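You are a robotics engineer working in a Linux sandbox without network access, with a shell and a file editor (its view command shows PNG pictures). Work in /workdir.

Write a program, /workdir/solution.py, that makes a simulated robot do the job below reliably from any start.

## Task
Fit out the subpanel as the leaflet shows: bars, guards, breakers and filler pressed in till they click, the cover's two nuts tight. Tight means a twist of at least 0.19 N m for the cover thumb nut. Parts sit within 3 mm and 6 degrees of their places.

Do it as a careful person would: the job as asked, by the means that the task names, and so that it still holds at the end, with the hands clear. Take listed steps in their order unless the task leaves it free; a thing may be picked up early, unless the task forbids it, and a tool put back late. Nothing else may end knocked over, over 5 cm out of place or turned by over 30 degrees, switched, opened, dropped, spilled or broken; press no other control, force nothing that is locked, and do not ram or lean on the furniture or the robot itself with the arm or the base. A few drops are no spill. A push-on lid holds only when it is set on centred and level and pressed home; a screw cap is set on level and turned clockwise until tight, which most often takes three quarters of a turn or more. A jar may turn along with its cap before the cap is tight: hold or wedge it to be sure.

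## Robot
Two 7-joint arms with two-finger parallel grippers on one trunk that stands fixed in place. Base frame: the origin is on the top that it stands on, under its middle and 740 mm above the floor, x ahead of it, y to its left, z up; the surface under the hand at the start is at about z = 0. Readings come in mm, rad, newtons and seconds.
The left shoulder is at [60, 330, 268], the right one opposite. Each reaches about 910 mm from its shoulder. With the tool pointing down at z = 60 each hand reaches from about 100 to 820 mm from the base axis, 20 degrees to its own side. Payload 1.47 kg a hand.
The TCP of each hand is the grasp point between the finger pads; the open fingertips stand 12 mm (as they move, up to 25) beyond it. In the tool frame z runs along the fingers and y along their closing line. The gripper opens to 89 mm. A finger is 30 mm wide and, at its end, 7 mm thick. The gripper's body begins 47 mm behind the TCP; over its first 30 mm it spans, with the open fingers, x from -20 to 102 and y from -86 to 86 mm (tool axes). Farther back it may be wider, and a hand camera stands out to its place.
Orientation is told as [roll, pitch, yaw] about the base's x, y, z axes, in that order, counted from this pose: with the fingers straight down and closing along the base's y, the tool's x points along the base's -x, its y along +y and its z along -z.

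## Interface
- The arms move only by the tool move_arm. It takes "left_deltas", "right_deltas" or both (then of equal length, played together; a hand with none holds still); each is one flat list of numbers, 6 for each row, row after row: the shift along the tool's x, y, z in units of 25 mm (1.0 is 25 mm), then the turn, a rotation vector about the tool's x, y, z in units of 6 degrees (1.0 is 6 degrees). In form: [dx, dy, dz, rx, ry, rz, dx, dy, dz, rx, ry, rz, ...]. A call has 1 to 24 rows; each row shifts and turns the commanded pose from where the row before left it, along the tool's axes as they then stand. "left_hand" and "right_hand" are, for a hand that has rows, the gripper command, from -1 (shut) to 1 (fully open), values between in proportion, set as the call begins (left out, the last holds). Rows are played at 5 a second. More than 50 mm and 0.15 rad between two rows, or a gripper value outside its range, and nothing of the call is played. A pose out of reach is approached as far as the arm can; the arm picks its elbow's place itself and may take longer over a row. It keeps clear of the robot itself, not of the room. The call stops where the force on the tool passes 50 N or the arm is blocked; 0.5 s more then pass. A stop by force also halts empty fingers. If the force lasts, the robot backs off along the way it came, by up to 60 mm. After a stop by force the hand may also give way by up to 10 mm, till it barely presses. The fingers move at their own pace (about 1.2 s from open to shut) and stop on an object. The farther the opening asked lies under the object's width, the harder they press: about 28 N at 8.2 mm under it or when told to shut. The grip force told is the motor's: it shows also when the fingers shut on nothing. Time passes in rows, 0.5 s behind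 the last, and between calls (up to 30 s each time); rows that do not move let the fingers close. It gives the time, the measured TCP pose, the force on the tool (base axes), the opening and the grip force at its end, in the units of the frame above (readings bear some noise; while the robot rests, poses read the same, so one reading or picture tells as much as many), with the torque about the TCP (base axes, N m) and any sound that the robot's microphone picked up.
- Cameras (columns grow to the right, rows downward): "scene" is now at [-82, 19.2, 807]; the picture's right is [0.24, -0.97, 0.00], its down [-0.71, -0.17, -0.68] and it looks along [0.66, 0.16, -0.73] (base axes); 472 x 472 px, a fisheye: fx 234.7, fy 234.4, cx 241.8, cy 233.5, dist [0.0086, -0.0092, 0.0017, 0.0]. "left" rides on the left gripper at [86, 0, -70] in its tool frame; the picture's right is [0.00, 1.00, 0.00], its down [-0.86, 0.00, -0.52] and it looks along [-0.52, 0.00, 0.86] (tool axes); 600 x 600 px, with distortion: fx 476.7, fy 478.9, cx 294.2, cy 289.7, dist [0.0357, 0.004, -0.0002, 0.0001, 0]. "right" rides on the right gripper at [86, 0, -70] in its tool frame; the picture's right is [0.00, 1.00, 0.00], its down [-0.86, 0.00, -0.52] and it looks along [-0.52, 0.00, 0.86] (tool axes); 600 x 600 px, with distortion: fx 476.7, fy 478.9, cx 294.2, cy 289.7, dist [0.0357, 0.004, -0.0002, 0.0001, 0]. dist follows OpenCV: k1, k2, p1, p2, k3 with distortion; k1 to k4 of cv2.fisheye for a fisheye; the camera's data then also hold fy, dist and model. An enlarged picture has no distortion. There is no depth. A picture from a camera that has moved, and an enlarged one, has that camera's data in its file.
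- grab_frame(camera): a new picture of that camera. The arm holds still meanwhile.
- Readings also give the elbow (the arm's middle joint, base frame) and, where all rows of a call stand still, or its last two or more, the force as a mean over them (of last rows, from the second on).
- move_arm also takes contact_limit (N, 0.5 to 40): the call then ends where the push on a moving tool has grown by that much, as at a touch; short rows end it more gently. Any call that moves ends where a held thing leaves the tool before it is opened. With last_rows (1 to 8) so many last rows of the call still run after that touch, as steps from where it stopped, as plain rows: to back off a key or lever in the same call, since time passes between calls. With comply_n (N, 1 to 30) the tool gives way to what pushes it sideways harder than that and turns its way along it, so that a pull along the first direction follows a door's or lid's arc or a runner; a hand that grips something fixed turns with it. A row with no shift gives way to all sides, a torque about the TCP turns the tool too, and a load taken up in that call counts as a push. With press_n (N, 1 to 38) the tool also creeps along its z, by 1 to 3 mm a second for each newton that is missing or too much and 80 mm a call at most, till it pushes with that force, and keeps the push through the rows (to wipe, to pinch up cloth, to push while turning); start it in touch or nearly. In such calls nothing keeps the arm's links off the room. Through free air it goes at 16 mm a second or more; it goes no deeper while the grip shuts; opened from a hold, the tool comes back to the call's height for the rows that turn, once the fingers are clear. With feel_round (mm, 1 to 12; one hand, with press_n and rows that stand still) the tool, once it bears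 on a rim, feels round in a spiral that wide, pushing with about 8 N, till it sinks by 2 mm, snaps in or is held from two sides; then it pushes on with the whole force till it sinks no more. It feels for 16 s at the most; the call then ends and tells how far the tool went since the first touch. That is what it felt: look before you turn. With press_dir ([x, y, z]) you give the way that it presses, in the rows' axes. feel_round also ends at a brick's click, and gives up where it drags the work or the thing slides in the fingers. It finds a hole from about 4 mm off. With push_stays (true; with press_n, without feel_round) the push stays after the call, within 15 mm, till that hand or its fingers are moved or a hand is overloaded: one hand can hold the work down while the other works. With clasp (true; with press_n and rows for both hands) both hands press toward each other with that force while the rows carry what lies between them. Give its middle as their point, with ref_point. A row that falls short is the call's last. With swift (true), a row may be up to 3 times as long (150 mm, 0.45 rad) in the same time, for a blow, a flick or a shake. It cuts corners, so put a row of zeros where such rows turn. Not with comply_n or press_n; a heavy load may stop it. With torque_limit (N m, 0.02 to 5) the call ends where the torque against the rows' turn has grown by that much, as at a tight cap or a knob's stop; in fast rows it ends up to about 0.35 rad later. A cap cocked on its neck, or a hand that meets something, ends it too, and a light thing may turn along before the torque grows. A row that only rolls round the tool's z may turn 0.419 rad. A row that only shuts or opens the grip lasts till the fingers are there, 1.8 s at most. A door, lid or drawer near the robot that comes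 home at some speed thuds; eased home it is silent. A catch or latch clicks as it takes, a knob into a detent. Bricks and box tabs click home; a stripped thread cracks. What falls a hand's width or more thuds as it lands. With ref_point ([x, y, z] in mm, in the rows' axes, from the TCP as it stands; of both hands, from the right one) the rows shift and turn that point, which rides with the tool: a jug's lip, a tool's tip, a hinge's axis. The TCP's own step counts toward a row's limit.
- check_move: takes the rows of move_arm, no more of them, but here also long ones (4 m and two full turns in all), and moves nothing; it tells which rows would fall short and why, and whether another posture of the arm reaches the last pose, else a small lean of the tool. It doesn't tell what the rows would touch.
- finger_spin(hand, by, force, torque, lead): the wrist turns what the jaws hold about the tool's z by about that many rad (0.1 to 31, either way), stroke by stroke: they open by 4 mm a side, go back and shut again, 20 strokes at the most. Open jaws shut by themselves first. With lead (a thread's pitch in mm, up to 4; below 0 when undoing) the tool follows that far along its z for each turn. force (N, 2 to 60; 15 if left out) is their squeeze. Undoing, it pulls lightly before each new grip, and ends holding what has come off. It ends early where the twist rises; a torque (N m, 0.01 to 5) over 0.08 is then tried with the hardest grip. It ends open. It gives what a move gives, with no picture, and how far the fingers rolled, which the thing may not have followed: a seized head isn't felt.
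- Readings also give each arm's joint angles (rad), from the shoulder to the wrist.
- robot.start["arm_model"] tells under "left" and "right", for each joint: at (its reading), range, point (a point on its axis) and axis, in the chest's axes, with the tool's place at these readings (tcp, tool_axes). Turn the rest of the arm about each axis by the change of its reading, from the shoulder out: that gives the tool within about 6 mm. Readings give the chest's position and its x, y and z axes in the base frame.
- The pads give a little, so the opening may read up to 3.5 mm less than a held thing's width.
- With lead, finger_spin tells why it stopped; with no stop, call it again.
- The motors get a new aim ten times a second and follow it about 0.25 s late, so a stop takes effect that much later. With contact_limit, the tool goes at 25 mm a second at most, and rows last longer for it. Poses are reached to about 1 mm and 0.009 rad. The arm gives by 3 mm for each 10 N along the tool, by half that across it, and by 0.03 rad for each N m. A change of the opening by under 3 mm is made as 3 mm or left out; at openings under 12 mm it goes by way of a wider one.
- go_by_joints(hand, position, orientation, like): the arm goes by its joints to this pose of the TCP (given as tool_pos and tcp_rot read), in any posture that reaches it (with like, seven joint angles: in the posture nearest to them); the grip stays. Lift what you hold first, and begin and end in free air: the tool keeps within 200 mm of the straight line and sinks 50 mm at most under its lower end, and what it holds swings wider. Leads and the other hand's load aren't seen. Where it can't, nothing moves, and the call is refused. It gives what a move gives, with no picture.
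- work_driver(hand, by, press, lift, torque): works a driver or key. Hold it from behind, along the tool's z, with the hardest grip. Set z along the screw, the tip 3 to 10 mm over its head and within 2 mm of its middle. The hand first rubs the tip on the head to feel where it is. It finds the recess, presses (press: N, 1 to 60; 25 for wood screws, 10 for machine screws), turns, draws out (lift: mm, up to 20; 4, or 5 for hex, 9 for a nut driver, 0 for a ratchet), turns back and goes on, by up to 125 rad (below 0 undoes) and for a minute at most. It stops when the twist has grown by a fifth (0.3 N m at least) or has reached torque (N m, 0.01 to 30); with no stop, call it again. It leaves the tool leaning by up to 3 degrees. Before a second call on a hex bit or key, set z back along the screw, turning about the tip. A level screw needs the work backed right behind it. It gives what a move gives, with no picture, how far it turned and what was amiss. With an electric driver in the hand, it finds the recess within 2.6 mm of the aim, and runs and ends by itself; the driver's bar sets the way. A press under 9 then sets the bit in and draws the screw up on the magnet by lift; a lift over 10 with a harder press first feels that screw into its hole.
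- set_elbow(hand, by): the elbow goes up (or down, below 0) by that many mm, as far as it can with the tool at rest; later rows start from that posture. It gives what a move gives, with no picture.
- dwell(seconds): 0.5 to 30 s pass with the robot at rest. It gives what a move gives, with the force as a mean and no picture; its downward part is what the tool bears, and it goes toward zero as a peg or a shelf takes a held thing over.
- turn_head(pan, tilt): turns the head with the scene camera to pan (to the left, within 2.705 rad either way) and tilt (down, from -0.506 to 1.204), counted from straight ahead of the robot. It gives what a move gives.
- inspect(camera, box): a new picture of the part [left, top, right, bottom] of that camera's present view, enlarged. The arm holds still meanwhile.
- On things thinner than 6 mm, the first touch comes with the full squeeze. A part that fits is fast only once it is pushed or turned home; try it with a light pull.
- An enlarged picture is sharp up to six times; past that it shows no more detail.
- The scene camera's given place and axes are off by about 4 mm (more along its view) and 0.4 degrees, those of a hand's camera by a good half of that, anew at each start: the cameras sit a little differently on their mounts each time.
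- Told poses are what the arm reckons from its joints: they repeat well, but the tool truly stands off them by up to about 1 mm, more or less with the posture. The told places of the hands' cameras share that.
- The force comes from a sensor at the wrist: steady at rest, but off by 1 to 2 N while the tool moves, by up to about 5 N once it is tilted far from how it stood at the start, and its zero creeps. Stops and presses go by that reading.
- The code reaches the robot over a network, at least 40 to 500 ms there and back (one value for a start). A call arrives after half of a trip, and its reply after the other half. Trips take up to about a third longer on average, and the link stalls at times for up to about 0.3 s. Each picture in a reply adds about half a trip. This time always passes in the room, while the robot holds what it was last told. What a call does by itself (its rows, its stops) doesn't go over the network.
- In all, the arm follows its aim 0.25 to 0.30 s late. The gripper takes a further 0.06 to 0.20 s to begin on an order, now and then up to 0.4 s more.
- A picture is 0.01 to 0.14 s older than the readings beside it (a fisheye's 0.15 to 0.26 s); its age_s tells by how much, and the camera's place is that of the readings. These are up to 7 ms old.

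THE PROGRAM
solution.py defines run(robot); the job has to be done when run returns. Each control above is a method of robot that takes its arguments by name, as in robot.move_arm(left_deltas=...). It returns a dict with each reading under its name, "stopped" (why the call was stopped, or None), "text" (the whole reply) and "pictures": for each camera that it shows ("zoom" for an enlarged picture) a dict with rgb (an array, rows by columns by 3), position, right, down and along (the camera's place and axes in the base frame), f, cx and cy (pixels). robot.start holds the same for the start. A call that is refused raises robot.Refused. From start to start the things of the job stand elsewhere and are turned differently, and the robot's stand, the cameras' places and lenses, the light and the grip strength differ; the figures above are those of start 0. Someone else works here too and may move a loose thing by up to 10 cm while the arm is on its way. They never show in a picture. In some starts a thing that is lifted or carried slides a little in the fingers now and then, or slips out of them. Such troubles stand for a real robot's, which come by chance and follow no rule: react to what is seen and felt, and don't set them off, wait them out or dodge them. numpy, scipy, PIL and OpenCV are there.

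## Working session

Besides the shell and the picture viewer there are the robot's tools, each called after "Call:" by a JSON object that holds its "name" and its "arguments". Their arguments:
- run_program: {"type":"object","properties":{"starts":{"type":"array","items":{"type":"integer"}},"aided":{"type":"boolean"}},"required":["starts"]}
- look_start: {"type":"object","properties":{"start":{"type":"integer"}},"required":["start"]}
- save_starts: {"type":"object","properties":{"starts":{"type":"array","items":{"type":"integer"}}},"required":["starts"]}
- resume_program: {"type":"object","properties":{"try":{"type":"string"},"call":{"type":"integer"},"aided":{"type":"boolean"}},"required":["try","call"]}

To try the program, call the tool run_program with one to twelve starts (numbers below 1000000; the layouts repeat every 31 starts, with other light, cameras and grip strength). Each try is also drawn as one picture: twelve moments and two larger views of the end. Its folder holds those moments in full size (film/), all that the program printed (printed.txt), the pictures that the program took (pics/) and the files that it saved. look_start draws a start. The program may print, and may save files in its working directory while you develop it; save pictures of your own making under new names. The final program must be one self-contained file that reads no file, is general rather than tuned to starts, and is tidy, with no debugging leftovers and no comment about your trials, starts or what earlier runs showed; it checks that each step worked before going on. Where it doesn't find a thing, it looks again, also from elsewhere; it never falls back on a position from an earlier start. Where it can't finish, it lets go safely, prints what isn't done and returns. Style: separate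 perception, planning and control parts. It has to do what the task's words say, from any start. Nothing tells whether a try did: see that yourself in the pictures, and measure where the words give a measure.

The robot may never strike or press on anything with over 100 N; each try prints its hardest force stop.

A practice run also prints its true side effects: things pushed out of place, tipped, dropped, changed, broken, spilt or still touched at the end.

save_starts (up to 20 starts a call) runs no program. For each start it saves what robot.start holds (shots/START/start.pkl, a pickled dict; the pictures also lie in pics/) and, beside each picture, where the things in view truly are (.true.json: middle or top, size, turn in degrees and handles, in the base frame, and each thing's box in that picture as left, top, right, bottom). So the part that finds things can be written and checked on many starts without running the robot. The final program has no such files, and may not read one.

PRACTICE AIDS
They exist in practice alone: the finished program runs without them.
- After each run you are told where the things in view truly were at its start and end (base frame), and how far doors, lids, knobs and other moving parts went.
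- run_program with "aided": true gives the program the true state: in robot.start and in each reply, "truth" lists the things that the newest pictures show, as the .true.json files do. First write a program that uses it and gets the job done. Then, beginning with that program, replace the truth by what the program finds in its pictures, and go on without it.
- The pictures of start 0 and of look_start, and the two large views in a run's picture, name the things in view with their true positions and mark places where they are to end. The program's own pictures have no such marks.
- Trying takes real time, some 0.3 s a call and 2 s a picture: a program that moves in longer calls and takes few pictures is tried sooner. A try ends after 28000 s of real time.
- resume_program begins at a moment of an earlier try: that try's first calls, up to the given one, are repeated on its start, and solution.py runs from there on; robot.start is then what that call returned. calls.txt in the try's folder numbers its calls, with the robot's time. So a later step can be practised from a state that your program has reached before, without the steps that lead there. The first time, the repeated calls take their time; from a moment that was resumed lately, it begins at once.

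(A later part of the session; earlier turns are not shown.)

```bash
cd /workdir; cat src/d_scene.py
```

```text
# =============================================================================
# Perception, part 2: which things lie where on the mat
# =============================================================================

TINTS = np.array([[1 / 3, 1 / 3, 1 / 3], [-0.85, 1, -0.15], [0, 1, -1]], np.float32).T  # lightness, green, yellow

# How each paint differs from the mat beside it, and by how much that varies, in the tints above
PAINTS = {
    "dark": ((-0.55, -0.17, -0.19), (0.25, 0.05, 0.08)),
    "steel": ((-0.4, -0.17, -0.2), (0.4, 0.05, 0.08)),
    "grey": ((0.45, -0.16, -0.21), (0.2, 0.05, 0.07)),
    "white": ((0.62, -0.16, -0.17), (0.25, 0.05, 0.07)),
    "silver": ((0.45, -0.14, -0.19), (0.4, 0.07, 0.08)),
    "brass": ((0.05, -0.24, 0.47), (0.4, 0.07, 0.14)),
    "yellow": ((0.1, -0.14, 0.85), (0.35, 0.06, 0.27)),
    "blue": ((-0.1, 0.08, -0.66), (0.3, 0.12, 0.15)),
    "red": ((-0.25, -0.85, -0.1), (0.3, 0.2, 0.1)),
}
MAT = np.array([4.5, 0.09, 0.31])  # roughly: each camera's own figure is found from here


def paint_cost(paint, colour, trust_in_light=1.0):
    middle, spread = PAINTS[paint]
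    return float(((colour - middle) / spread) ** 2 @ (trust_in_light, 1, 1))


def first(entry):
    return entry[0]


class Thing:
    def __init__(self, kind, T, loose=True):
        self.kind, self.pose, self.loose = kind, T, loose

    @property
    def middle(self):
        return apply(self.pose, self.kind.middle)


class Finder:
    """Explains what a picture shows against the mat, by the outlines, edges and colours of things."""

    def __init__(self, view, mat):
        self.view = view
        colour = np.log(cv2.GaussianBlur(view.rgb.astype(np.float32), (0, 0), 0.8) + 8) @ TINTS
        some = colour[::4, ::4].reshape(-1, 3)
        for _ in range(5):
            alike = (np.abs(some - mat) < (9, 0.07, 0.14)).all(1)
            if alike.mean() > 0.15:
                mat = np.median(some[alike], 0)
        self.mat, self.colour = mat, colour - mat
        self.bare = np.hypot(self.colour[..., 1] / 0.085, self.colour[..., 2] / 0.17) < 1
        self.hidden = np.pad(np.zeros(np.subtract(self.bare.shape, 4), bool), 2, constant_values=True)
        for shape, T in view.blockers:
            self.hidden |= view.outline(shape.solids, T, 5)
        self.bare &= ~self.hidden
        self.filled = np.where(self.bare, -1, ~self.hidden).astype(np.float32)  # 1: a thing, -1: the mat, 0: can't tell

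    def scale(self, point):
        """Pixels for each mm at this point."""
        return self.view.f / max(apply(inverse(self.view.pose), point)[2], 50)

    def explain(self, thing, margin=3.0):
        covered = self.view.outline(thing.kind.shape.solids, thing.pose, 1 + margin * self.scale(thing.middle))
        self.filled[covered & (self.filled > 0)] = 0

    def guesses(self, kind, rest, at, yaws=None):
        """(score, pose) of the two ways in which a thing near this pixel would fill its outline best."""
        view, height = self.view, apply(rest, kind.middle)[2]
        spot = view.ground(at, height)
        cell = max(1.4, kind.radius / 24) * self.scale(spot)
        half = 48 if kind.radius > 25 else 24
        grid = np.mgrid[-half:half, -half:half].T * cell + at
        window = view.sample(grid, cv2.blur(self.filled, (math.ceil(cell),) * 2)) * view.inside(grid, 0)
        spectrum = cv2.dft(window.astype(np.float32))
        if yaws is None:
            yaws = np.arange(0, 2 * math.pi / (kind.repeat if rest[2, 2] > 0.9 else 1) - 1e-3, 10 * DEG)
        solids, scores, poses, reach = kind.shape.solids[:8], [], [], round(0.45 * half)
        corners, ends = apply(rest, np.vstack(solids)), np.cumsum([len(solid) for solid in solids])[:-1]
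        for yaw in yaws:
            inside = np.zeros(window.shape, np.uint8)
            for outline in np.split((view.project(apply(flat(*spot[:2], yaw), corners)) - at) / cell + half, ends):
                fill(inside, outline)
            kernel = (1.5 * inside - 0.5 * widen(inside, 3)).astype(np.float32)
            score = cv2.idft(cv2.mulSpectrums(spectrum, cv2.dft(kernel), 0, conjB=True), flags=cv2.DFT_SCALE | cv2.DFT_REAL_OUTPUT)
            _, best, _, where = cv2.minMaxLoc(np.roll(score, reach, (0, 1))[:2 * reach + 1, :2 * reach + 1])
            scores.append(best / max(np.abs(kernel).sum(), 1))
            poses.append(flat(*view.ground(at + (np.array(where) - reach) * cell, height)[:2], yaw) @ rest)
        peaks = np.nonzero((scores >= np.roll(scores, 1)) & (scores >= np.roll(scores, -1)))[0]
        return sorted(((scores[k], poses[k]) for k in peaks), key=first, reverse=True)[:2]

    def shares(self, kind, T):
        """What share of a thing's outline shows something, shows the mat, and spills over its border."""
        view, scale = self.view, self.scale(apply(T, kind.middle))
        inside = view.outline(kind.shape.solids, T)
        core = widen(inside, -1 - 0.7 * scale) > 0
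        ring = (widen(inside, 2 + 3.5 * scale) > 0) & (widen(inside, 1 + 1.2 * scale) == 0)
        in_view = view.inside(view.project(apply(T, kind.shape.middle))).mean()
        if not core.any() or not ring.any():
            return 0.0, 0.0, 0.0
        return in_view * (self.filled[core] > 0).mean(), in_view * self.bare[core].mean(), (self.filled[ring] > 0).mean()

    def colours(self, kind, T):
        """The colour that each paint of a thing shows, against the mat round it."""
        view = self.view
        labels = np.zeros(view.size[::-1], np.uint8)
        far = [-norm(apply(T, solid.mean(0)) - view.pose[:3, 3]) for solid in kind.shape.solids]
        for k in np.argsort(far):
            fill(labels, view.project(apply(T, kind.shape.solids[k])), 1 + kind.paints.index(kind.paints[k]))
        near = (widen(labels, 12) > 0) & self.bare
        light = np.percentile(self.colour[near, 0], 70) if near.any() else 0.0
        areas = {paint: (widen(labels == 1 + kind.paints.index(paint), -1) > 0) & (self.filled != 0) for paint in set(kind.paints)}
        return {paint: np.median(self.colour[area], 0) - (light, 0, 0) for paint, area in areas.items() if area.sum() >= 6}

    def discord(self, kind, T):
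        """How badly the colours suit such a thing."""
        return min(20.0, sum(min(paint_cost(paint, colour), 14) for paint, colour in self.colours(kind, T).items()))

    def rate(self, kind, T, reach=4.0):
        """Fits a thing that rests on the table near this pose; gives (merit, thing)."""
        T, match = fit_on_table([self.view], kind, T, reach)
        shown, bare, spill = self.shares(kind, T)
        merit = match.support - 2 * bare - 0.7 * spill - 0.02 * self.discord(kind, T) - 2 * max(0, 0.7 - shown)
        return merit, Thing(kind, T)

    def identify(self, at, kinds, likely=(), most=6):
        """(merit, thing) for what lies at this pixel, or None. likely: (kind, rest number) pairs besides the usual."""
        half = max(3, round(5 * self.scale(self.view.ground(at))))
        colour = np.median(self.colour[tuple(slice(max(0, int(k) - half), max(0, int(k)) + half) for k in at[::-1])], (0, 1))
        kinds = [kind for kind in kinds if min(paint_cost(paint, colour, 0.2) for paint in kind.paints) < 20]
        ways = [(kind, number) for kind in kinds for number in range(len(kind.rests))]
        rated = []
        for odd in (False, True):
            guesses = [(score, kind, T) for kind, number in ways if odd == (number >= kind.usual and (kind, number) not in likely)
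                       for score, T in self.guesses(kind, kind.rests[number], at) if score > 0.4]
            guesses = [(score - 0.01 * self.discord(kind, T), kind, T) for score, kind, T in sorted(guesses, key=first, reverse=True)[:4 * most]]
            guesses.sort(key=first, reverse=True)
            for score, kind, T in guesses[:most]:
                if score > guesses[0][0] - 0.15:
                    merit, thing = self.rate(kind, T)
                    rated.append((merit - 0.12 * odd, thing))
            if rated and max(map(first, rated)) > 0.3:
                break
        return max(rated, key=first, default=None)


def fit_on_table(views, kind, T, reach=0.0):
    """The pose, slid and turned on the table, in which a thing lies best on the pictures' edges."""
    middle = apply(T, kind.middle)
    start = shift(-middle[0], -middle[1]) @ T

    def placed(x):
        return flat(middle[0] + x[0], middle[1] + x[1], x[2]) @ start
    size = max(reach, 2.0)
    match = Match([(view, kind.shape, lambda x, back=inverse(view.pose): back @ placed(x)) for view in views],
                  (size, size, size / kind.radius if kind.repeat < 24 or abs(T[2, 2]) < 0.9 else 1e-4))
    if reach:
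        match.search(reach, 500)
    return placed(match.refine().x), match


CELL = 2.0
CORNER = np.array([-200.0, -900.0])
CELLS = np.mgrid[:500, :1000].transpose(1, 2, 0) * CELL + CORNER  # the x and y of each cell of the maps


def cells(points):
    """The index into the maps of the cells under these points."""
    index = np.rint((np.asarray(points)[..., :2] - CORNER) / CELL).astype(int)
    return np.clip(index[..., 0], 0, 499), np.clip(index[..., 1], 0, 999)


def stamp(grid, points, value=1):
    fill(grid, ((np.asarray(points)[:, :2] - CORNER) / CELL)[:, ::-1], value)


def blobs(mask):
    """(area in square mm, mask) of each connected patch of a map."""
    count, labels, stats, _ = cv2.connectedComponentsWithStats(mask.astype(np.uint8))
    return [(stats[k, cv2.CC_STAT_AREA] * CELL ** 2, labels == k) for k in range(1, count)]


class World:
    """What is known of the table: its things, where the mat was seen, and what is there but unexplained."""

    def __init__(self, columns):
        self.things, self.box, self.mats = list(columns), None, {}
        self.fitted = []  # the things that sit in the box
        self.clear, self.strange, self.table = np.zeros((3,) + CELLS.shape[:2], bool)

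    def of_kind(self, kind):
        return [thing for thing in self.things if thing.kind is kind and thing.loose]

    def read(self, view):
        """Notes where a picture shows the mat, and gives its finder."""
        finder = Finder(view, self.mats.get(view.camera, MAT))
        self.mats[view.camera] = finder.mat
        self.clear |= self._spread(view, finder.bare) > 0.9
        solid = [patch for area, patch in blobs(widen(self.clear, -5)) if area > 6000]
        if solid:
            table = np.zeros(self.table.shape, np.uint8)
            stamp(table, CELLS[np.any(solid, 0)])
            self.table = widen(table, 5) > 0
        return finder

    @staticmethod
    def _spread(view, image):
        """An image of the picture's size, laid out on the table."""
        pixels = view.project(np.dstack([CELLS, np.zeros(CELLS.shape[:2])]))
        return view.sample(pixels, image.astype(np.float32)) * view.inside(pixels)

    def prepare(self, finder, but=None):
        """Leaves in a finder only what is on the table and is not a known thing; gives each pixel's place."""
        view = finder.view
        ground = view.ground(np.mgrid[:view.size[0], :view.size[1]].T)
        finder.filled[~self.table[cells(ground)]] = 0
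        for thing in self.things:
            if thing is not but:
                finder.explain(thing, 3 if thing.kind in PARTS + [BOX, COVER] else 12)
        return ground

    @staticmethod
    def _seeds(finder, ground, thinnest, area=True):
        """(pixel, radius in mm) of the thickest unexplained patches, one after the other."""
        view = finder.view
        size = ((ground - view.pose[:3, 3]) @ view.pose[:3, 2]) / view.f
        todo = (area & (size < 2.5)).astype(np.uint8)
        for _ in range(40):
            todo[finder.filled <= 0] = 0
            _, radius, _, at = cv2.minMaxLoc((cv2.distanceTransform(todo, cv2.DIST_L2, 3) * size).astype(np.float32))
            if radius < thinnest:
                return
            yield np.array(at, float), radius
            cv2.circle(todo, at, round(max(1.6 * radius, 14) / size[at[::-1]]), 0, -1)

    def find_large(self, kind, finders, near=None):
        """Looks for the box, the cover or (near a given pose) the leaflet; adds it if it is found."""
        guesses, yaws = [], None if near is None else heading(near[:, 0]) + np.arange(-10, 11, 5) * DEG
        for finder in finders:
            seeds = [at for at, _ in itertools.islice(self._seeds(finder, self.prepare(finder), 25), 6)]
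            for at in seeds if near is None else [finder.view.project(apply(near, kind.middle))]:
                if finder.view.inside(at, -200):
                    guesses += [(score, T, finder) for score, T in finder.guesses(kind, kind.rests[0], at, yaws)[:1]]
        rated = []
        for _, rough, finder in sorted(guesses, key=first, reverse=True)[:3]:
            for _, T in finder.guesses(kind, kind.rests[0], finder.view.project(apply(rough, kind.middle)), yaws):
                T, match = fit_on_table([finder.view], kind, fit_on_table([finder.view], kind, T, 20)[0], 4)
                _, bare, spill = finder.shares(kind, T)
                rated.append((match.support - 2 * bare - 0.3 * spill, Thing(kind, T, loose=kind is COVER)))
        merit, thing = max(rated, key=first, default=(0, None))
        if merit < 0.15:
            return None
        self.things.append(thing)
        return thing

    def station(self, points):
        """Which points lie where this job's parts belong: beside the box and not at the next job."""
        return apply(inverse(self.box.pose), points)[..., 0] < 380

    def update(self, finder, closer=None):
        """Forgets the things that a picture shows to be gone; closer(point) gives an enlarged view of what is new."""
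        view, inland = finder.view, widen(self.table, -8) > 0
        for thing in [thing for thing in self.things if thing.loose]:
            shown, bare, _ = finder.shares(thing.kind, thing.pose)
            if bare > 0.3:
                self.things.remove(thing)
            elif shown + bare > 0.85 and finder.scale(thing.middle) > 0.9:
                T, match = fit_on_table([view], thing.kind, thing.pose, 5)
                if match.support > 0.3:
                    thing.pose = T
                elif bare > 0.08:
                    self.things.remove(thing)
        ground = self.prepare(finder)
        for at, radius in self._seeds(finder, ground, 4, self.station(ground) & inland[cells(ground)]) if closer else ():
            point = view.ground(at, 10)
            near = self.enlarged(closer(point)) if radius < 45 else None
            found = near and near.identify(near.view.project(point), PARTS)
            if found and found[0] > 0.15:
                self.things.append(found[1])
                finder.explain(found[1])
        shown = self._spread(view, ~finder.hidden) > 0.9
        self.strange[shown] = (widen(widen(self._spread(view, finder.filled) > 0.9, -2), 2) > 0)[shown]
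        self.strange &= inland

    def enlarged(self, view, but=None):
        finder = Finder(view, self.mats[view.camera])
        self.prepare(finder, but)
        return finder

    def unexplored(self, visited):
        """The middle of the place that is most likely to hold a part not yet found, or None."""
        covered = np.zeros(self.clear.shape, np.uint8)
        for thing in self.things:
            stamp(covered, apply(thing.pose, thing.kind.shape.corners))
        spots = np.dstack([CELLS, np.zeros(CELLS.shape[:2])])
        todo = (widen(self.table, -8) > 0) & self.station(spots) & (widen(covered, 3) == 0)
        for spot in visited:
            todo &= norm(spots - spot) > 70
        for mask in (self.strange & todo, ~self.clear & todo):
            mask = widen(mask, -3)
            if mask.any():
                return spots[np.unravel_index((cv2.blur(mask.astype(np.float32), (90, 90)) * mask).argmax(), mask.shape)]
        return None


def calibrate(views, things):
    """Corrects the box's pose and finds a camera's mount, from pictures of the box and the things in it."""
    centre = things[0].pose

    def moved(x):
        return centre @ flat(*x[:3]) @ inverse(centre)
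    match = Match([(view, thing.kind.shape, lambda x, view=view, T=thing.pose: inverse(view.told @ nudge(x[3:])) @ moved(x) @ T)
                   for view in views for thing in things], (5, 5, 0.02, 2, 2, 3, 0.004, 0.004, 0.004))
    match.search(12).search(3).refine((0.8, 0.5, 0.3, 0.3))
    return moved(match.x), nudge(match.x[3:]), match


def fit_in_hand(view, kind, held, reach):
    """The pose in the tool's frame of a thing that may have slid and turned between the pads."""
    back, pads = inverse(view.pose) @ view.tool, shift(z=15)

    def slid(x):
        return pads @ nudge(x) @ inverse(pads) @ held
    match = Match([(view, kind.shape, lambda x: back @ slid(x))], np.multiply((1, 0.15, 1, 0.006, 0.03, 0.006), reach / 2))
    return slid(match.search(reach).refine().x), match


def fit_box(view, things, about):
    """The shift by which the box and the things in it stand off their poses, as seen near a point."""
    back, about = inverse(view.pose), pose(about)

    def moved(x):
        return about @ nudge(x) @ inverse(about)
    match = Match([(view, thing.kind.shape, lambda x, T=thing.pose: back @ moved(x) @ T) for thing in things],
                  (1.0, 1.0, 0.7, 0.003, 0.003, 0.004))
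    return moved(match.search(3).refine().x), match
```

```bash
cd /workdir; cat src/e_kinematics.py src/f_planner.py
```

```text
# =============================================================================
# Planning, part 1: the arms' kinematics
# =============================================================================

FINGERS_DOWN = np.diag([-1.0, 1.0, -1.0])  # the tool's axes at zero roll, pitch and yaw


def tool_pose(position, angles):
    return pose(position, Rotation.from_euler("xyz", angles).as_matrix() @ FINGERS_DOWN)


def tool_angles(T):
    return Rotation.from_matrix(T[:3, :3] @ FINGERS_DOWN).as_euler("xyz")


class Kinematics:
    def __init__(self, start, side):
        model, chest = start["arm_model"][side], np.array(start["chest position"])
        self.zero = np.array(model["at"])
        self.low, self.high = np.array(model["range"]).T + [[0.06], [-0.06]]
        self.points, self.axes = np.array(model["point"]) + chest, unit(np.array(model["axis"]))
        self.tool = pose(np.array(model["tcp"]) + chest, Rotation.from_matrix(np.transpose(model["tool_axes"])).as_matrix())
        self.base, self.sense = self.points[0, :2], np.sign(self.axes[0, 2])
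        self.cross = np.array([np.cross(np.eye(3), axis) for axis in self.axes])

    def forward(self, joints):
        """Tool poses, and each joint's point and axis, for rows of joint angles."""
        angles = np.atleast_2d(joints) - self.zero
        rotation, offset = np.tile(np.eye(3), (len(angles), 1, 1)), np.zeros((len(angles), 3))
        points, axes = [], []
        for angle, point, axis, cross in zip(angles.T[..., None, None], self.points, self.axes, self.cross):
            points.append(rotation @ point + offset)
            axes.append(rotation @ axis)
            rotation = rotation @ (np.eye(3) + np.sin(angle) * cross + (1 - np.cos(angle)) * (cross @ cross))
            offset = points[-1] - rotation @ point
        tools = np.tile(np.eye(4), (len(angles), 1, 1))
        tools[:, :3, :3], tools[:, :3, 3] = rotation @ self.tool[:3, :3], rotation @ self.tool[:3, 3] + offset
        return tools, np.stack(points, 1), np.stack(axes, 1)

    def upright_posture(self, goals):
        """A first guess with the elbow up and the arm in one plane."""
        wrist = goals[:, :2, 3] - 250 * goals[:, :2, 2] - self.base
        swing = np.arctan2(wrist[:, 1], wrist[:, 0])
        yaw = np.arctan2(goals[:, 1, 0] + goals[:, 0, 1], goals[:, 0, 0] - goals[:, 1, 1])
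        joints = np.tile([0, 0.2, 0, 1.9, 0, 1.05, 0], (len(goals), 1))
        joints[:, 0], joints[:, 6] = self.sense * swing, -self.sense * wrap(yaw - swing)
        return joints

    def solve(self, goals, seeds=None, rounds=40, elbow_up=True):
        """Joint angles for tool poses, and whether they reach them."""
        goals = np.reshape(goals, (-1, 4, 4))
        joints = self.upright_posture(goals) if seeds is None else np.broadcast_to(seeds, (len(goals), 7))
        for left in range(rounds, -1, -1):
            tools, points, axes = self.forward(joints)
            twist = Rotation.from_matrix(goals[:, :3, :3] @ tools[:, :3, :3].transpose(0, 2, 1)).as_rotvec()
            error = np.hstack([(goals[:, :3, 3] - tools[:, :3, 3]) / 300, twist])
            if not left:
                return joints, norm(error) < 0.002
            slopes = np.concatenate([np.cross(axes, tools[:, None, :3, 3] - points) / 300, axes], 2)
            solver = slopes @ np.linalg.inv(slopes.transpose(0, 2, 1) @ slopes + 1e-3 * np.eye(6))
            drift = joints * [0, 0, -0.4, 0, 0, 0, 0] * (elbow_up and left > 8)
            step = drift + np.einsum("nij,nj->ni", solver, error - np.einsum("nij,ni->nj", slopes, drift))
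            step *= np.minimum(1, 0.35 / np.maximum(np.abs(step).max(1, keepdims=True), 1e-9))
            joints = np.clip(joints + step, self.low, self.high)



# =============================================================================
# Planning, part 2: room for the gripper, grips, places to turn a part over, routes
# =============================================================================

Move = namedtuple("Move", "side grip opening goal final")  # goal: the thing's pose when it is let go
Route = namedtuple("Route", "lift waypoints")  # straight up to lift, then by the joints through (pose, joints)


@functools.cache
def gripper_points(*widths):
    """Points on the fingers, and on the rest of the gripper, at these openings."""
    return (surface([solid for width in widths for solid in fingers(width)], 5),
            surface([solid for width in widths for solid in hand(width)], 12))


@functools.cache
def skin(kind):
    return surface(kind.shape.solids, 10)


class Relief:
    """The height of whatever stands on each cell of the table."""

    def __init__(self, world, but=None):
        self.height = np.zeros(world.clear.shape, np.float32)
        layers = []
        for thing in world.things:
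            for solid in thing.kind.shape.solids if thing is not but else ():
                corners = apply(thing.pose, solid)
                top = corners[:, 2].max()
                if thing.kind in (LEAFLET, MAST):  # these slant
                    cloud = (corners[:, None] + np.linspace(0, 1, 60)[:, None, None, None] * (corners - corners[:, None])).reshape(-1, 3)
                    layers += [(z, cloud[cloud[:, 2] > z - 15]) for z in np.arange(top, 0, -15)]
                else:
                    layers.append((top, corners))
        for top, corners in sorted(layers, key=first):
            stamp(self.height, corners, float(top))
        for area, patch in blobs(world.strange):
            self.height[patch] = np.maximum(self.height[patch], 280 if area > 25000 else 100 if area > 6000 else 75 if area > 900 else 20)
        self.widened = {}

    def over(self, points, margin):
        """How high each point is over everything within margin mm of it sideways."""
        if margin not in self.widened:
            self.widened[margin] = widen(self.height, margin / CELL)
        return points[..., 2] - self.widened[margin][cells(points)]

    def room(self, tools, widths, sideways=2):
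        """For each tool pose: how far the gripper could sink before it comes too near something."""
        tips, body = gripper_points(*widths)
        return np.concatenate([np.minimum(self.over(apply_each(some, tips), sideways).min(1) - 2,
                                          self.over(apply_each(some, body), sideways + 4).min(1) - 6)
                               for some in np.array_split(tools, 1 + len(tools) // 400)])


@functools.cache
def all_grips(kind):
    """Every way to pinch such a thing: arrays of tool poses, widths, firmness and a number for each direction."""
    tools, widths, firmness, family = [], [], [], []
    weight = np.average([solid.mean(0) for solid in kind.shape.solids], 0, [ConvexHull(solid).volume for solid in kind.shape.solids])
    for (axis, solid), angle in itertools.product(kind.pinches, np.arange(48) * 7.5 * DEG):
        low, high, across = solid.min(0), solid.max(0), np.eye(3)[axis]
        middle, width = (low + high) / 2, high[axis] - low[axis]
        if width > WIDEST - 10:
            continue
        face = np.stack(np.meshgrid(*[[0] if k == axis else np.arange(-half + 1.5, half - 1, 1.5)
                                      for k, half in enumerate((high - low) / 2)]), -1).reshape(-1, 3)
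        ahead = apply(turn(across, angle), np.roll(across, 1))
        aside = np.cross(across, ahead)
        u, v, centre = face @ aside, face @ ahead, (weight - middle) @ np.transpose([aside, ahead])
        offsets, depths = np.arange(-45, 46, 2.5), v.min() + np.arange(3, 36, 1.5)
        beside, within = (np.abs(u - offsets[:, None]) < PAD - 1) * 1.0, (v < depths[:, None]).T * 1.0
        count = np.maximum(beside @ within, 1e-3)
        lever = np.hypot(beside * u @ within / count - centre[0], beside * v @ within / count - centre[1])
        firm = np.log(np.minimum(count * 2.25, 300) / 300) - lever / 80
        i, j = np.nonzero(count * 2.25 > 40)
        for s in SIDES:
            some = np.tile(pose(rotation=np.transpose([s * aside, s * across, ahead])), (len(i), 1, 1)).astype(np.float32)
            some[:, :3, 3] = middle + offsets[i, None] * aside + (depths[j, None] - fingertip(width)) * ahead
            family.append(np.full(len(i), len(tools)))
            tools.append(some)
            widths.append(np.full(len(i), width))
            firmness.append(firm[i, j])
    return [np.concatenate(values) for values in (tools, widths, firmness, family)]


def lowest_point(T, grips, widths):
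    """How high over the table the gripper's lowest corner is, for grips on a thing in this pose."""
    heights = np.zeros(len(grips))
    for width in np.unique(widths):
        corners = np.vstack(fingers(width) + [solid + (0, 0, 3) for solid in hand(min(width + 14, WIDEST))])
        up = T[2] @ grips[widths == width]
        heights[widths == width] = (up[:, :3] @ corners[ConvexHull(corners).vertices].T).min(1) + up[:, 3]
    return heights


def fits_round(kind, T, grip, opening):
    """Whether the open gripper slides down past a thing in this pose, and then shuts on the right faces."""
    outside = apply(grip.tool, np.vstack(gripper_points(opening)))
    nearly_shut = apply(grip.tool, gripper_points(grip.width + 6)[0])
    return not (kind.shape.hides(1e5 * T[2, :3], outside, 2.5).any() or kind.shape.holds(nearly_shut, 2.0).any())


class Planner:
    def __init__(self, start, world):
        self.world, self.arms = world, {side: Kinematics(start, side) for side in ("left", "right")}
        self.refused = []  # (side, tool pose) that the robot would not or could not take

    # ---- reach

    def link_room(self, side, joints, relief):
        """How far the forearm and the wrist could sink."""
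        tools, points, axes = self.arms[side].forward(joints)
        back = axes[:, 4] * np.sign(((points[:, 3] - points[:, 4]) * axes[:, 4]).sum(1))[:, None]
        forearm = points[:, 4, None] + np.arange(0, 301, 50)[:, None] * back[:, None]
        wrist = tools[:, None, :3, 3] - np.arange(165, 260, 45)[:, None] * tools[:, None, :3, 2]
        return np.minimum(relief.over(forearm, 56).min(1) - 62, relief.over(wrist, 46).min(1) - 52)

    def clear_of_feet(self, tools):
        """Whether the robot lets the gripper come so near to the feet of its arms."""
        points = apply_each(tools, np.vstack(fingers(WIDEST) + hand(WIDEST)[:2]))
        return np.all([(norm(points[..., :2] - arm.base) > np.where(points[..., 2] < 60, 72, 62)).all(1) for arm in self.arms.values()], 0)

    def reach(self, side, tools, relief, rise=70):
        """Joint angles for tool poses, and how awkward each is: infinite if the arm can't go there and rise from there."""
        arm, tools = self.arms[side], np.reshape(tools, (-1, 4, 4))
        best, least = np.zeros((len(tools), 7)), np.full(len(tools), np.inf)
        possible = (norm(tools[:, :2, 3] - 150 * tools[:, :2, 2] - arm.base) < 760) & self.clear_of_feet(tools)
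        for elbow, wrist in ((0, 0), (0, 0.9), (0, -0.9), (0.9, 0.6), (-0.9, -0.6)):
            todo = np.nonzero(np.isinf(least) & possible)[0]
            if not len(todo):
                break
            seeds = arm.upright_posture(tools[todo]) + (-0.7 * elbow, -abs(elbow), elbow, abs(elbow), wrist, 0, -0.6 * elbow)
            joints, low_ok = arm.solve(tools[todo], seeds, 30, not elbow)
            above, high_ok = arm.solve(raised(tools[todo], rise), joints, 8, False)
            spare = np.minimum(joints - arm.low, arm.high - joints).min(1)
            bent = np.minimum(np.abs(joints[:, 5]), np.abs(above[:, 5]))
            good = low_ok & high_ok & (np.abs(above - joints).max(1) < 0.8) & (spare > 0.01) & (self.link_room(side, joints, relief) > 0)
            cost = 3 * (np.maximum(0, 0.4 - bent) + np.maximum(0, 0.3 - spare) + np.maximum(0, 0.9 - joints[:, 3]))
            best[todo], least[todo] = joints, np.where(good, cost, np.inf)
        for other, T in self.refused:
            alike = (norm(tools[:, :3, 3] - T[:3, 3]) < 40) & (np.abs(tools[:, :3, :3] - T[:3, :3]).max((1, 2)) < 0.1)
            least[alike & (other == side)] = np.inf
        return best, least

    def viewpoints(self, side, point, distance, joints, tilts=(0.0, 0.35, 0.6)):
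        """Tool poses from which the hand's camera looks at a point, the handiest first."""
        relief, tools, costs = Relief(self.world), [], []
        for tilt, yaw in itertools.product(tilts, np.arange(12) * 30 * DEG):
            tool = hanging((0, 0, 0), yaw, 0.5434 - tilt)
            camera = tool @ CAMERA
            tools.append(pose(point - distance * camera[:3, 2] - camera[:3, 3]) @ tool)
            costs.append(2 * (tilt - tilts[0]) ** 2)
        tools = np.array(tools)
        postures, awkward = self.reach(side, tools, relief, 20)
        costs = costs + awkward + 0.1 * norm(postures - joints)
        eyes = (tools @ CAMERA)[:, None, :3, 3]
        in_sight = relief.over(point + np.linspace(0.3, 1, 30)[:, None] * (eyes - point), 30).min(1) > 0
        costs = np.where(relief.room(tools, (WIDEST,), 12) > 15, costs + 3 * ~in_sight, np.inf)
        return [tools[k] for k in np.argsort(costs) if np.isfinite(costs[k])]

    def nearest_sides(self, point):
        return sorted(self.arms, key=lambda side: norm(point[:2] - self.arms[side].base) - 250 * (side == "left"))

    # ---- routes

    def route(self, side, tool, joints, goal, width, load=None, but=None):
        """A way from a pose to somewhere straight over the goal; load: points of what is held, in the tool's frame."""
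        relief, arm, width = Relief(self.world, but), self.arms[side], 10 * math.ceil(width / 10) - 1
        cloud = np.vstack(gripper_points(width) + (() if load is None else (load,)))

        def headroom(postures):
            points = apply_each(arm.forward(postures)[0], cloud)
            return np.minimum(relief.over(points, 14).min(1) - 15, self.link_room(side, postures, relief) - 5)

        def free(a, b):
            room = headroom(np.linspace(a, b, 4 + int(np.abs(b - a).max() / 0.05)))
            return room.min() >= min(0, room[0], room[-1]) - 1

        def lifted(T, height):
            return raised(T, max(0, height - apply(T, cloud)[:, 2].min()))

        def clear_height(T):
            points = apply(T, cloud)
            return min(130, points[:, 2].min() - relief.over(points, 14).min() + 20)

        target, awkward = self.reach(side, goal, relief, 20)
        for height in (55, 90, 125, 180, 250, 320) if np.isfinite(awkward[0]) else ():
            start, end = lifted(tool, max(height, clear_height(tool))), lifted(goal, max(height, clear_height(goal)))
            (a, b), ok = arm.solve([start, end], [joints, target[0]], 12, False)
            if start[2, 3] < tool[2, 3] + 1:
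                start, a, ok[0] = tool, joints, True
            if not ok.all():
                continue
            detours = [] if height < 125 else [
                np.array([(1 - share) * a[0] + share * b[0], shoulder, 0, elbow, 0, 1.0, (1 - roll) * a[6] + roll * b[6]])
                for shoulder, elbow in ((0.0, 2.0), (-0.3, 2.0), (0.1, 1.5)) for share, roll in ((0.5, 0.5), (0, 0), (1, 1), (0, 1), (1, 0))]
            for path in [[a, b]] + [[a, via, b] for via in detours]:
                if all(free(p, q) for p, q in zip(path, path[1:])):
                    stages = np.vstack([np.linspace(p, q, 2 + int(np.abs(q - p)[:6].max() / 0.9))[1:] for p, q in zip(path, path[1:])])
                    return Route(start, list(zip(list(arm.forward(stages)[0][:-1]) + [end], stages)))
        return None

    # ---- moves

    def final_moves(self, kind, T, step, relief):
        """Grips that take a part from where it lies straight to its seat, the best first."""
        seat, found = self.world.box.pose @ step.seat, []
        twins = kind.twins[:len(kind.twins) // 2] if kind is NUT else kind.twins
        grips = [(twin, grip, number) for number, grip in enumerate(step.grips) for twin in twins]
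        picks = np.array([T @ twin @ grip.tool for twin, grip, _ in grips])
        sets = np.array([seat @ grip.tool for grip in step.grips])
        width = step.grips[0].width
        crowded = relief.over(apply_each(sets, gripper_points(width)[1]), 4).min(1) < 2
        for extra, side in itertools.product((14, 8), self.arms):
            opening = max(width + extra, 18)
            usable = np.nonzero(relief.room(picks, (width, opening), 4 if extra > 8 else 2) > 0)[0]
            if len(usable):
                before, pick_cost = self.reach(side, picks[usable], relief)
                after, set_cost = self.reach(side, sets, relief)
                for k, posture, cost in zip(usable, before, pick_cost):
                    twin, grip, number = grips[k]
                    cost += set_cost[number] + 0.08 * norm(after[number] - posture) + norm(grip.tool[:2, 3]) / 40
                    if np.isfinite(cost) and not crowded[number]:
                        move = Move(side, Grip(twin @ grip.tool, width), opening, seat @ inverse(twin), True)
                        found.append((cost + (extra < 14) + 0.5 * (side == "right"), move))
        return [move for _, move in sorted(found, key=first)]

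    def pickable(self, kind, T, rest, relief):
        """(cost, side, grip, opening) for grips that can take a thing where it lies and set it down in this rest."""
        tools, widths, firmness, family = all_grips(kind)
        at_pick, at_rest = T[2] @ tools, rest[2] @ tools
        keep = np.nonzero((at_pick[:, 2] < 0.01) & (at_rest[:, 2] < 0.01) & (np.abs(at_pick[:, 1]) < 0.6) & (np.abs(at_rest[:, 1]) < 0.1))[0]
        spare = np.minimum(*(lowest_point(P, tools[keep], widths[keep]) for P in (T, rest)))
        keep, spare = keep[spare > 2.5], spare[spare > 2.5]
        costs = -firmness[keep] - 0.05 * np.minimum(spare, 8) + 0.25 * (2 + at_pick[keep, 2] + at_rest[keep, 2]) ** 2
        found = []
        for number in np.unique(family[keep]):
            order = np.nonzero(family[keep] == number)[0]
            order = order[np.argsort(costs[order])]
            order = order[np.unique(np.floor(tools[keep[order], :3, 3] / 6), axis=0, return_index=True)[1]]
            order = order[np.argsort(costs[order])][:25]
            width = float(widths[keep[order[0]]])
            for extra in (14, 8):
                opening = min(width + extra, WIDEST)
                roomy = order[relief.room(T @ tools[keep[order]], (width, opening), 4 if extra > 8 else 2) > 0]
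                grips = ((k, Grip(pose(tools[keep[k], :3, 3], Rotation.from_matrix(tools[keep[k], :3, :3]).as_matrix()), width)) for k in roomy[:12])
                good = next(((k, grip) for k, grip in grips if all(fits_round(kind, P, grip, opening) for P in (T, rest))), None)
                if good:
                    found.append((costs[good[0]] + 0.4 * (extra < 14), good[1], opening))
                    break
        options = []
        for side in self.arms if found else ():
            _, awkward = self.reach(side, [T @ grip.tool for _, grip, _ in found], relief)
            options += [(cost + 0.5 * more + 0.6 * (side == "right"), side, grip, opening)
                        for (cost, grip, opening), more in zip(found, awkward) if np.isfinite(more)]
        return sorted(options, key=first)

    def places(self, side, kind, rest, grip, opening, near, relief):
        """Poses in this rest, on bare mat, in which the held thing can be set down; the best first."""
        world, base = self.world, self.arms[side].base
        held = rest @ grip.tool
        footprint = norm(apply(rest, kind.shape.corners)[:, :2]).max()
        bare = (world.clear | (relief.height == 0) & ~world.strange & (norm(CELLS - near[:2]) < kind.radius)) & (relief.height == 0)
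        free = cv2.distanceTransform((widen(widen(bare, 2), -2) & world.table).astype(np.uint8), cv2.DIST_L2, 5)[::8, ::8] * CELL - footprint
        spots = np.dstack([CELLS[::8, ::8], np.zeros(free.shape)])
        distance = norm(spots[..., :2] - base)
        usable = (free > 15) & (distance > 200) & (distance < 720) & world.station(spots)
        usable &= widen(world.table, -(footprint + 35) / CELL)[::8, ::8] > 0
        spots, free, distance = spots[usable], free[usable], distance[usable]
        costs = (norm(spots - near) + norm(spots - world.box.pose[:3, 3])) / 700 + np.maximum(0, 45 - free) / 30 + np.maximum(0, distance - 600) / 150
        yaws = np.arange(24) * 15 * DEG
        costs = costs[:, None] + np.zeros(len(yaws))
        if held[2, 2] > -0.75:  # a tool that lies nearly level has to point away from the shoulder
            turned = np.abs(wrap(heading(held[:3, 2]) + yaws - np.arctan2(*(spots[:, :2] - base).T[::-1])[:, None]))
            costs += np.where((turned < 110 * DEG) & (distance[:, None] > 330), np.maximum(0, 520 - distance[:, None]) / 150, np.inf)
        order = np.argsort(costs, None)[:np.isfinite(costs).sum()]
        for batch in np.array_split(order, 1 + len(order) // 500) if len(order) else ():
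            i, j = np.unravel_index(batch, costs.shape)
            goals = np.array([flat(*spots[a, :2], yaws[b]) for a, b in zip(i, j)]) @ rest
            roomy = np.nonzero(relief.room(goals @ grip.tool, (grip.width, opening), 8) > 0)[0]
            if len(roomy):
                _, awkward = self.reach(side, goals[roomy] @ grip.tool, relief)
                for k in np.argsort(costs[i, j][roomy] + awkward)[:np.isfinite(awkward).sum()]:
                    yield goals[roomy[k]]

    def moves(self, thing, step):
        """First moves of the ways to bring a part to its seat, the shortest ways first."""
        kind, relief = thing.kind, Relief(self.world, thing)
        rests = {tuple((rest @ twin)[2, :3].round()): (number, rest @ twin)
                 for number, rest in enumerate(kind.rests) for twin in kind.twins[::-(-len(kind.twins) // 4)]}.values()
        failures = Counter()  # how often a rest has led nowhere with so many moves left

        @functools.cache
        def options(key):
            T = np.reshape(key, (4, 4))
            found = [(cost + 0.3 * (number > 0) + 0.3 * (number == kind.rest_of(T)), number, rest, *way)
                     for number, rest in rests for cost, *way in self.pickable(kind, T, rest, relief)[:6]]
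            return sorted(found, key=first)

        def search(T, left):
            if not left:
                yield from self.final_moves(kind, T, step, relief)
                return
            patience = 24 if left == 1 else 3
            for _, number, rest, side, grip, opening in options(tuple(T.flat)):
                tried, places = [], self.places(side, kind, rest, grip, opening, apply(T, kind.middle), relief)
                for goal in places if failures[number, left] < patience else ():
                    if failures[number, left] >= patience or len(tried) >= patience / 2:
                        break
                    if all(norm(goal[:3, 3] - other[:3, 3]) > 80 or np.abs(goal - other)[:3, :3].max() > 0.4 for other in tried):
                        tried.append(goal)
                        if next(search(goal, left - 1), None):
                            yield Move(side, grip, opening, goal, False)
                        else:
                            failures[number, left] += 1

        for detours in range(4):
            yield from search(thing.pose, detours)
```

```bash
cd /workdir; cat src/g_control.py src/h_scout.py src/i_job.py
```

```text
# =============================================================================
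# Control: one arm's moves, grips and pictures
# =============================================================================


class Setback(Exception):
    """Something went otherwise than planned; the job looks again and tries anew."""


class Arm:
    def __init__(self, robot, side):
        self.robot, self.side = robot, side
        self.mount, self.calibrated = np.eye(4), False
        self.clicked = False
        self._note(robot.start)
        self.aim = self.tool  # the commanded pose, from which the rows of a move count

    def _note(self, reply):
        def reading(name):
            return reply[f"{self.side}_{name}"]
        self.tool = tool_pose(reading("tool_pos"), reading("tcp_rot"))
        self.joints, self.force, self.width = np.array(reading("joint angles")), np.array(reading("ft_force")), reading("width")
        self.stopped, self.text = reply["stopped"] or "", reply["text"]
        self.clicked |= "snap" in str(reply.get("heard"))

    def _call(self, control, **arguments):
        try:
            self._note(getattr(self.robot, control)(**arguments))
        except self.robot.Refused as refusal:
            raise Setback(f"the robot refused a move: {refusal}") from None

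    def _play(self, rows, **options):
        self._call("move_arm", **{f"{self.side}_deltas": [float(value) for row in rows for value in row]}, **options)

    def _rows(self, goal, step, swing=0.1):
        """Rows that lead straight to a pose."""
        change = inverse(self.aim) @ goal
        twist = rotvec(change)
        count = max(1, math.ceil(max(norm(change[:3, 3]) / step, norm(twist) / swing)))
        return [[*Rotation.from_rotvec(-twist * k / count).apply(change[:3, 3] / count / 25), *(twist / count / (6 * DEG))]
                for k in range(count)]

    def _check_arrival(self, goal):
        if self.stopped or norm(self.tool[:3, 3] - goal[:3, 3]) > 15:
            self.aim = self.tool
            raise Setback(f"a move fell short: {self.stopped}")
        self.aim = goal

    def can_reach(self, goal):
        """Whether the robot would go straight to this pose."""
        try:
            reply = self.robot.check_move(**{f"{self.side}_deltas": np.ravel(self._rows(goal, 100, 0.5)).tolist()})
        except self.robot.Refused:
            return False
        return "every row is in reach" in reply["text"]

    def line(self, goal, step=25.0, touch=None):
        """Goes straight to a pose. With touch, it stops where it meets so many newtons, and tells whether it did."""
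        rows = self._rows(goal, step)
        for k in range(0, len(rows), 24):
            self._play(rows[k:k + 24], **({"contact_limit": touch} if touch else {}))
            if self.stopped:
                break
        if touch and "as much as was asked" in self.stopped:
            way = unit(goal[:3, 3] - self.aim[:3, 3])
            self.aim = pose(self.aim[:3, 3] + way * (way @ (self.tool[:3, 3] - self.aim[:3, 3])), goal[:3, :3])
            return True
        self._check_arrival(goal)
        return False

    def rise(self, by, **options):
        return self.line(raised(self.aim, by), **options)

    def swing(self, goal, joints):
        """Goes by the joints to a pose, in the posture nearest to these angles."""
        self._call("go_by_joints", hand=self.side, position=goal[:3, 3].tolist(), orientation=tool_angles(goal).tolist(), like=joints.tolist())
        self._check_arrival(goal)

    def grip(self, width):
        self._play([[0] * 6], **{f"{self.side}_hand": float(np.clip(2 * width / WIDEST - 1, -1, 1))})

    def press(self, force, seconds, **options):
        """Pushes along the fingers with this force."""
        self._play([[0] * 6] * round(5 * seconds), press_n=force, **options)
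        self.aim = self.tool

    def spin(self, by, **options):
        self._call("finger_spin", hand=self.side, by=by, **options)
        self.aim = self.tool

    def picture(self, box=(5, 5, 595, 595)):
        reply = self.robot.inspect(camera=self.side, box=[int(value) for value in box])
        return View(reply["pictures"]["zoom"], self.side, self.mount)


class Body:
    """Both arms, moved one at a time along planned routes."""

    def __init__(self, robot, planner):
        self.planner, self.arms = planner, {side: Arm(robot, side) for side in planner.arms}
        self.load = None  # a thing in the working hand, with its pose in the tool's frame

    def parking(self, side):
        base = self.planner.arms[side].base
        return hanging((base[0], base[1] + math.copysign(400, base[1]), 380), math.copysign(math.pi / 2, base[1]))

    def park(self, arm):
        if norm(arm.tool[:3, 3] - self.parking(arm.side)[:3, 3]) > 30:
            self.travel(arm, self.parking(arm.side))

    def use(self, side):
        """This arm, with the other out of its way."""
        for arm in self.arms.values():
            if arm.side != side:
                self.park(arm)
        return self.arms[side]

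    def travel(self, arm, goal):
        """Brings the tool to a free place straight over a pose that it can reach from there."""
        load = self.load and apply(self.load.pose, skin(self.load.kind))
        route = self.planner.route(arm.side, arm.aim, arm.joints, goal, arm.width, load)
        try:
            if route is None:
                raise Setback("there is no route")
            if route.lift[2, 3] > arm.aim[2, 3]:
                arm.line(route.lift)
            for waypoint in route.waypoints:
                arm.swing(*waypoint)
            if arm.aim[2, 3] > goal[2, 3] + 1 and not arm.can_reach(goal):
                raise Setback("a pose is out of reach")
        except Setback:
            if not arm.stopped:
                self.planner.refused.append((arm.side, goal))
            raise

# =============================================================================
# Looking: where to point the cameras, and when
# =============================================================================


@functools.cache
def finger_shape(width):
    return Shape(fingers(width) + hand(width)[:2], piece=100.0)


class Scout:
    def __init__(self, body):
        self.body, self.planner, self.world = body, body.planner, body.planner.world

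    def view(self, arm, *box):
        """A picture, with all that is known to hide things in it."""
        view, load = arm.picture(*box), self.body.load
        view.blockers = [(finger_shape(round(arm.width)), view.tool)] + [(t.kind.shape, t.pose) for t in self.world.things if not t.loose]
        if load:
            view.blockers.append((load.kind.shape, view.tool @ load.pose))
        return view

    def closer(self, arm, view, point, reach=80.0):
        """An enlarged picture of what lies within reach of a point."""
        half = np.clip(reach * view.f / apply(inverse(view.pose), point)[2], 50, 295)
        middle = np.clip(view.project(point), half + 2, 598 - half)
        return self.view(arm, (*(middle - half), *(middle + half)))

    def aim(self, point, distance, sides=None, choose=lambda tools: tools, **options):
        """Points a hand's camera at a spot, and gives that arm."""
        for side in sides or self.planner.nearest_sides(point):
            for tool in choose(self.planner.viewpoints(side, point, distance, self.body.arms[side].joints, **options))[:3]:
                try:
                    arm = self.body.use(side)
                    self.body.travel(arm, tool)
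                    if arm.aim[2, 3] > tool[2, 3] + 1:
                        arm.line(tool)
                    if arm.width < WIDEST - 5:
                        arm.grip(WIDEST)
                    return arm
                except Setback:
                    continue
        raise Setback("no camera gets a view of the place")

    def sweep(self):
        """Finders for pictures from high over the whole table."""
        for arm in self.body.arms.values():
            arm.rise(max(0, 420 - arm.aim[2, 3]))
        finders = []
        for side, headings in (("right", (35, -10)), ("left", (-75, -25, 25, 65, 105))):
            arm = self.body.use(side)
            for angle in np.multiply(headings, DEG):
                tool = hanging((0, 0, 0), angle, 0.5434)
                eye = apply(flat(*self.planner.arms[side].base, angle), (400, 0, 540))
                try:
                    self.body.travel(arm, pose(eye - (tool @ CAMERA)[:3, 3]) @ tool)
                    finders.append(self.world.read(self.view(arm)))
                except Setback:
                    continue
        return finders

    def survey(self):
        """Finds the box, the leaflet and the cover, and notes where else something stands."""
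        world, finders = self.world, self.sweep()
        world.box = world.find_large(BOX, finders)
        if not world.box:
            raise Setback("the subpanel isn't in sight")
        world.find_large(LEAFLET, finders, world.box.pose @ shift(y=300))
        world.find_large(COVER, finders)
        for finder in finders:
            world.update(finder)

    def calibrate(self, side):
        """Measures how a hand's camera sits on its mount, by the box as seen from several sides."""
        arm, world, views = self.body.arms[side], self.world, []
        if arm.calibrated:
            return

        def most_different(tools):
            return sorted(tools, key=lambda tool: -min((norm(rotvec(inverse(view.tool) @ tool)) for view in views), default=0))
        for tilt in (0.0, 0.5, 0.2, 0.55):
            try:
                self.aim(apply(world.box.pose, (0, 0, 30)), 340, [side], most_different, tilts=(tilt,))
                views.append(self.view(arm))
            except Setback:
                continue
        if len(views) < 2:
            raise Setback("the box can't be seen from enough sides")
        change, mount, match = calibrate(views, [world.box] + world.fitted)
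        if match.support < 0.2:
            raise Setback("the box doesn't look as expected")
        if not any(other.calibrated for other in self.body.arms.values()):
            world.box.pose = change @ world.box.pose
        arm.mount, arm.calibrated = mount, True

    def look(self, point, distance=330.0):
        """Brings what is known round a spot up to date; gives the arm and its picture."""
        sides = [side for side in self.planner.nearest_sides(point) if self.planner.viewpoints(side, point, distance, np.zeros(7))]
        if not sides:
            raise Setback("no camera gets a view of the place")
        self.calibrate(sides[0])
        arm = self.aim(point, distance, sides)
        view = self.view(arm)
        self.world.update(self.world.read(view), functools.partial(self.closer, arm, view))
        return arm, view

    def explore(self, enough):
        """Looks where parts may lie, till enough() is true."""
        visited = []
        while not enough() and len(visited) < 25:
            spot = self.world.unexplored(visited)
            if spot is None:
                break
            visited.append(spot)
            try:
                self.look(spot, 380)
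            except Setback:
                continue
        return enough()

    def examine(self, thing):
        """A close look at a thing; gives it, or a like thing that lies near, with its exact pose."""
        world, kind = self.world, thing.kind
        arm, view = self.look(thing.middle, 480 if kind is COVER else 300)
        if kind is COVER and not world.of_kind(COVER):
            world.find_large(COVER, [world.read(view)])
        thing = min(world.of_kind(kind), key=lambda other: norm(other.middle - thing.middle), default=None)
        if thing is None or not view.inside(view.project(thing.middle), 40):
            raise Setback(f"the {kind.name} isn't where it was")
        if kind is not COVER:
            finder = world.enlarged(self.closer(arm, view, thing.middle, kind.radius + 20), thing)
            found = finder.identify(finder.view.project(thing.middle), PARTS, [(kind, kind.rest_of(thing.pose))])
            merit, seen = max([finder.rate(kind, thing.pose)] + [(found[0] - 0.02, found[1])] * bool(found), key=first)
            thing.kind, thing.pose = seen.kind, seen.pose
            if merit < 0.1:
                world.things.remove(thing)
            if merit < 0.1 or seen.kind is not kind:
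                raise Setback(f"what was taken for the {kind.name} is something else")
        return thing

# =============================================================================
# The job: fetch each part, turn it upright where need be, and fit it
# =============================================================================


class Job:
    def __init__(self, robot):
        feet = [Thing(COLUMN, shift(*model["point"][0][:2]), False) for model in map(robot.start["arm_model"].get, ("left", "right"))]
        self.world = World(feet + [Thing(MAST, shift(), False)])
        self.planner = Planner(robot.start, self.world)
        self.body = Body(robot, self.planner)
        self.scout = Scout(self.body)
        self.todo = leaflet_steps()

    def run(self):
        self.scout.survey()
        self.scout.calibrate("left")
        wanted = Counter(step.kind for step in self.todo if step.kind is not COVER)
        self.scout.explore(lambda: all(len(self.world.of_kind(kind)) >= count for kind, count in wanted.items()))
        self.work()

    def work(self):
        while self.todo and self.do(self.todo[0]):
            self.todo.pop(0)
        for arm in self.body.arms.values():
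            self.body.park(arm)
        for step in self.todo:
            print(f"Not done: {step.name}")

    def do(self, step):
        doubtful, setbacks = False, 0
        for _ in range(16):
            try:
                if self.advance(step, doubtful):
                    return True
                doubtful = False
            except Setback as setback:
                print(f"{step.name}: {setback}")
                doubtful, setbacks = True, setbacks + 1
                if setbacks > 2:
                    return False
                if self.body.load:
                    return False
        return False

    def advance(self, step, doubtful):
        """Makes one move with the step's part; tells whether it now sits in its place."""
        kind = step.kind
        if not self.scout.explore(lambda: self.world.of_kind(kind)):
            raise Setback("the part isn't in sight")
        thing = min(self.world.of_kind(kind), key=lambda t: norm(t.middle - self.world.box.middle) + 1000 * (kind.rest_of(t.pose) > 0))
        if doubtful:
            thing = self.scout.examine(thing)
        move = next(self.planner.moves(thing, step), None)
        if move is None:
            raise Setback("there is no way to take the part")
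        self.scout.calibrate(move.side)
        arm = self.body.use(move.side)
        self.pick(arm, thing, move)
        if move.final:
            self.seat(arm, step, move)
        else:
            self.set_down(arm, move)
        return move.final

    @staticmethod
    def descend(arm, goal):
        """Sinks through what should be free air."""
        if arm.line(goal, 5, touch=8):
            arm.rise(30)
            raise Setback("something is in the way")

    def pick(self, arm, thing, move):
        kind, grip = thing.kind, move.grip
        self.body.travel(arm, thing.pose @ grip.tool)
        arm.grip(move.opening)
        tips = apply(thing.pose @ grip.tool, gripper_points(move.opening)[0])
        height = apply(thing.pose, kind.shape.corners)[:, 2].max() + 10 - tips[:, 2].min()
        self.descend(arm, raised(thing.pose @ grip.tool, height))
        T, match = fit_on_table([self.scout.view(arm)], kind, thing.pose, 4)
        if match.support < 0.3:
            raise Setback("the part has moved")
        thing.pose = T
        arm.line(raised(T @ grip.tool, height))
        self.descend(arm, T @ grip.tool)
        arm.grip(max(0, grip.width - 12))
        if not -4.5 < arm.width - grip.width < 2.5:
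            arm.grip(move.opening)
            arm.rise(height)
            raise Setback("the fingers didn't shut on the part")
        self.world.things.remove(thing)
        self.body.load = Thing(kind, inverse(grip.tool))

    def hover(self, arm, goal):
        """Brings the load just over all that is near its goal, and sees how it sits in the fingers."""
        load = self.body.load
        self.body.travel(arm, goal @ inverse(load.pose))
        height = max(12, 7 - Relief(self.world).over(apply(goal, skin(load.kind)), 6).min())
        self.descend(arm, raised(goal @ inverse(load.pose), height))
        view = self.scout.view(arm)
        load.pose, match = fit_in_hand(view, load.kind, load.pose, 6)
        return view, height

    def let_go(self, arm, opening, T, loose):
        thing, self.body.load = Thing(self.body.load.kind, T, loose), None
        arm.grip(opening)
        self.world.things.append(thing)
        return thing

    def set_down(self, arm, move):
        _, height = self.hover(arm, move.goal)
        tool = move.goal @ inverse(self.body.load.pose)
        arm.line(raised(tool, 6))
        arm.line(raised(tool, -3), 1.5, touch=3)
        self.let_go(arm, move.opening, move.goal, True)
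        arm.rise(15, step=5)

    def seat(self, arm, step, move):
        world, load = self.world, self.body.load
        view, height = self.hover(arm, move.goal)
        change, match = fit_box(view, [world.box] + world.fitted, move.goal[:3, 3])
        tool = change @ move.goal @ inverse(load.pose)
        arm.line(raised(tool, height))
        arm.clicked = False
        arm.line(raised(tool, -3), 3, touch=4)
        self.fasten(arm, step, tool)
        world.fitted.append(self.let_go(arm, move.grip.width + 6, world.box.pose @ step.seat, False))
        arm.rise(height, step=8)

    def fasten(self, arm, step, tool):
        if step.kind is NUT:
            arm.spin(25, force=15, torque=0.25, lead=1.0)
        elif step.kind is not COVER:
            for force in (20, 38):
                arm.press(force, 2)
                if arm.clicked:
                    break


def run(robot):
    Job(robot).run()
```

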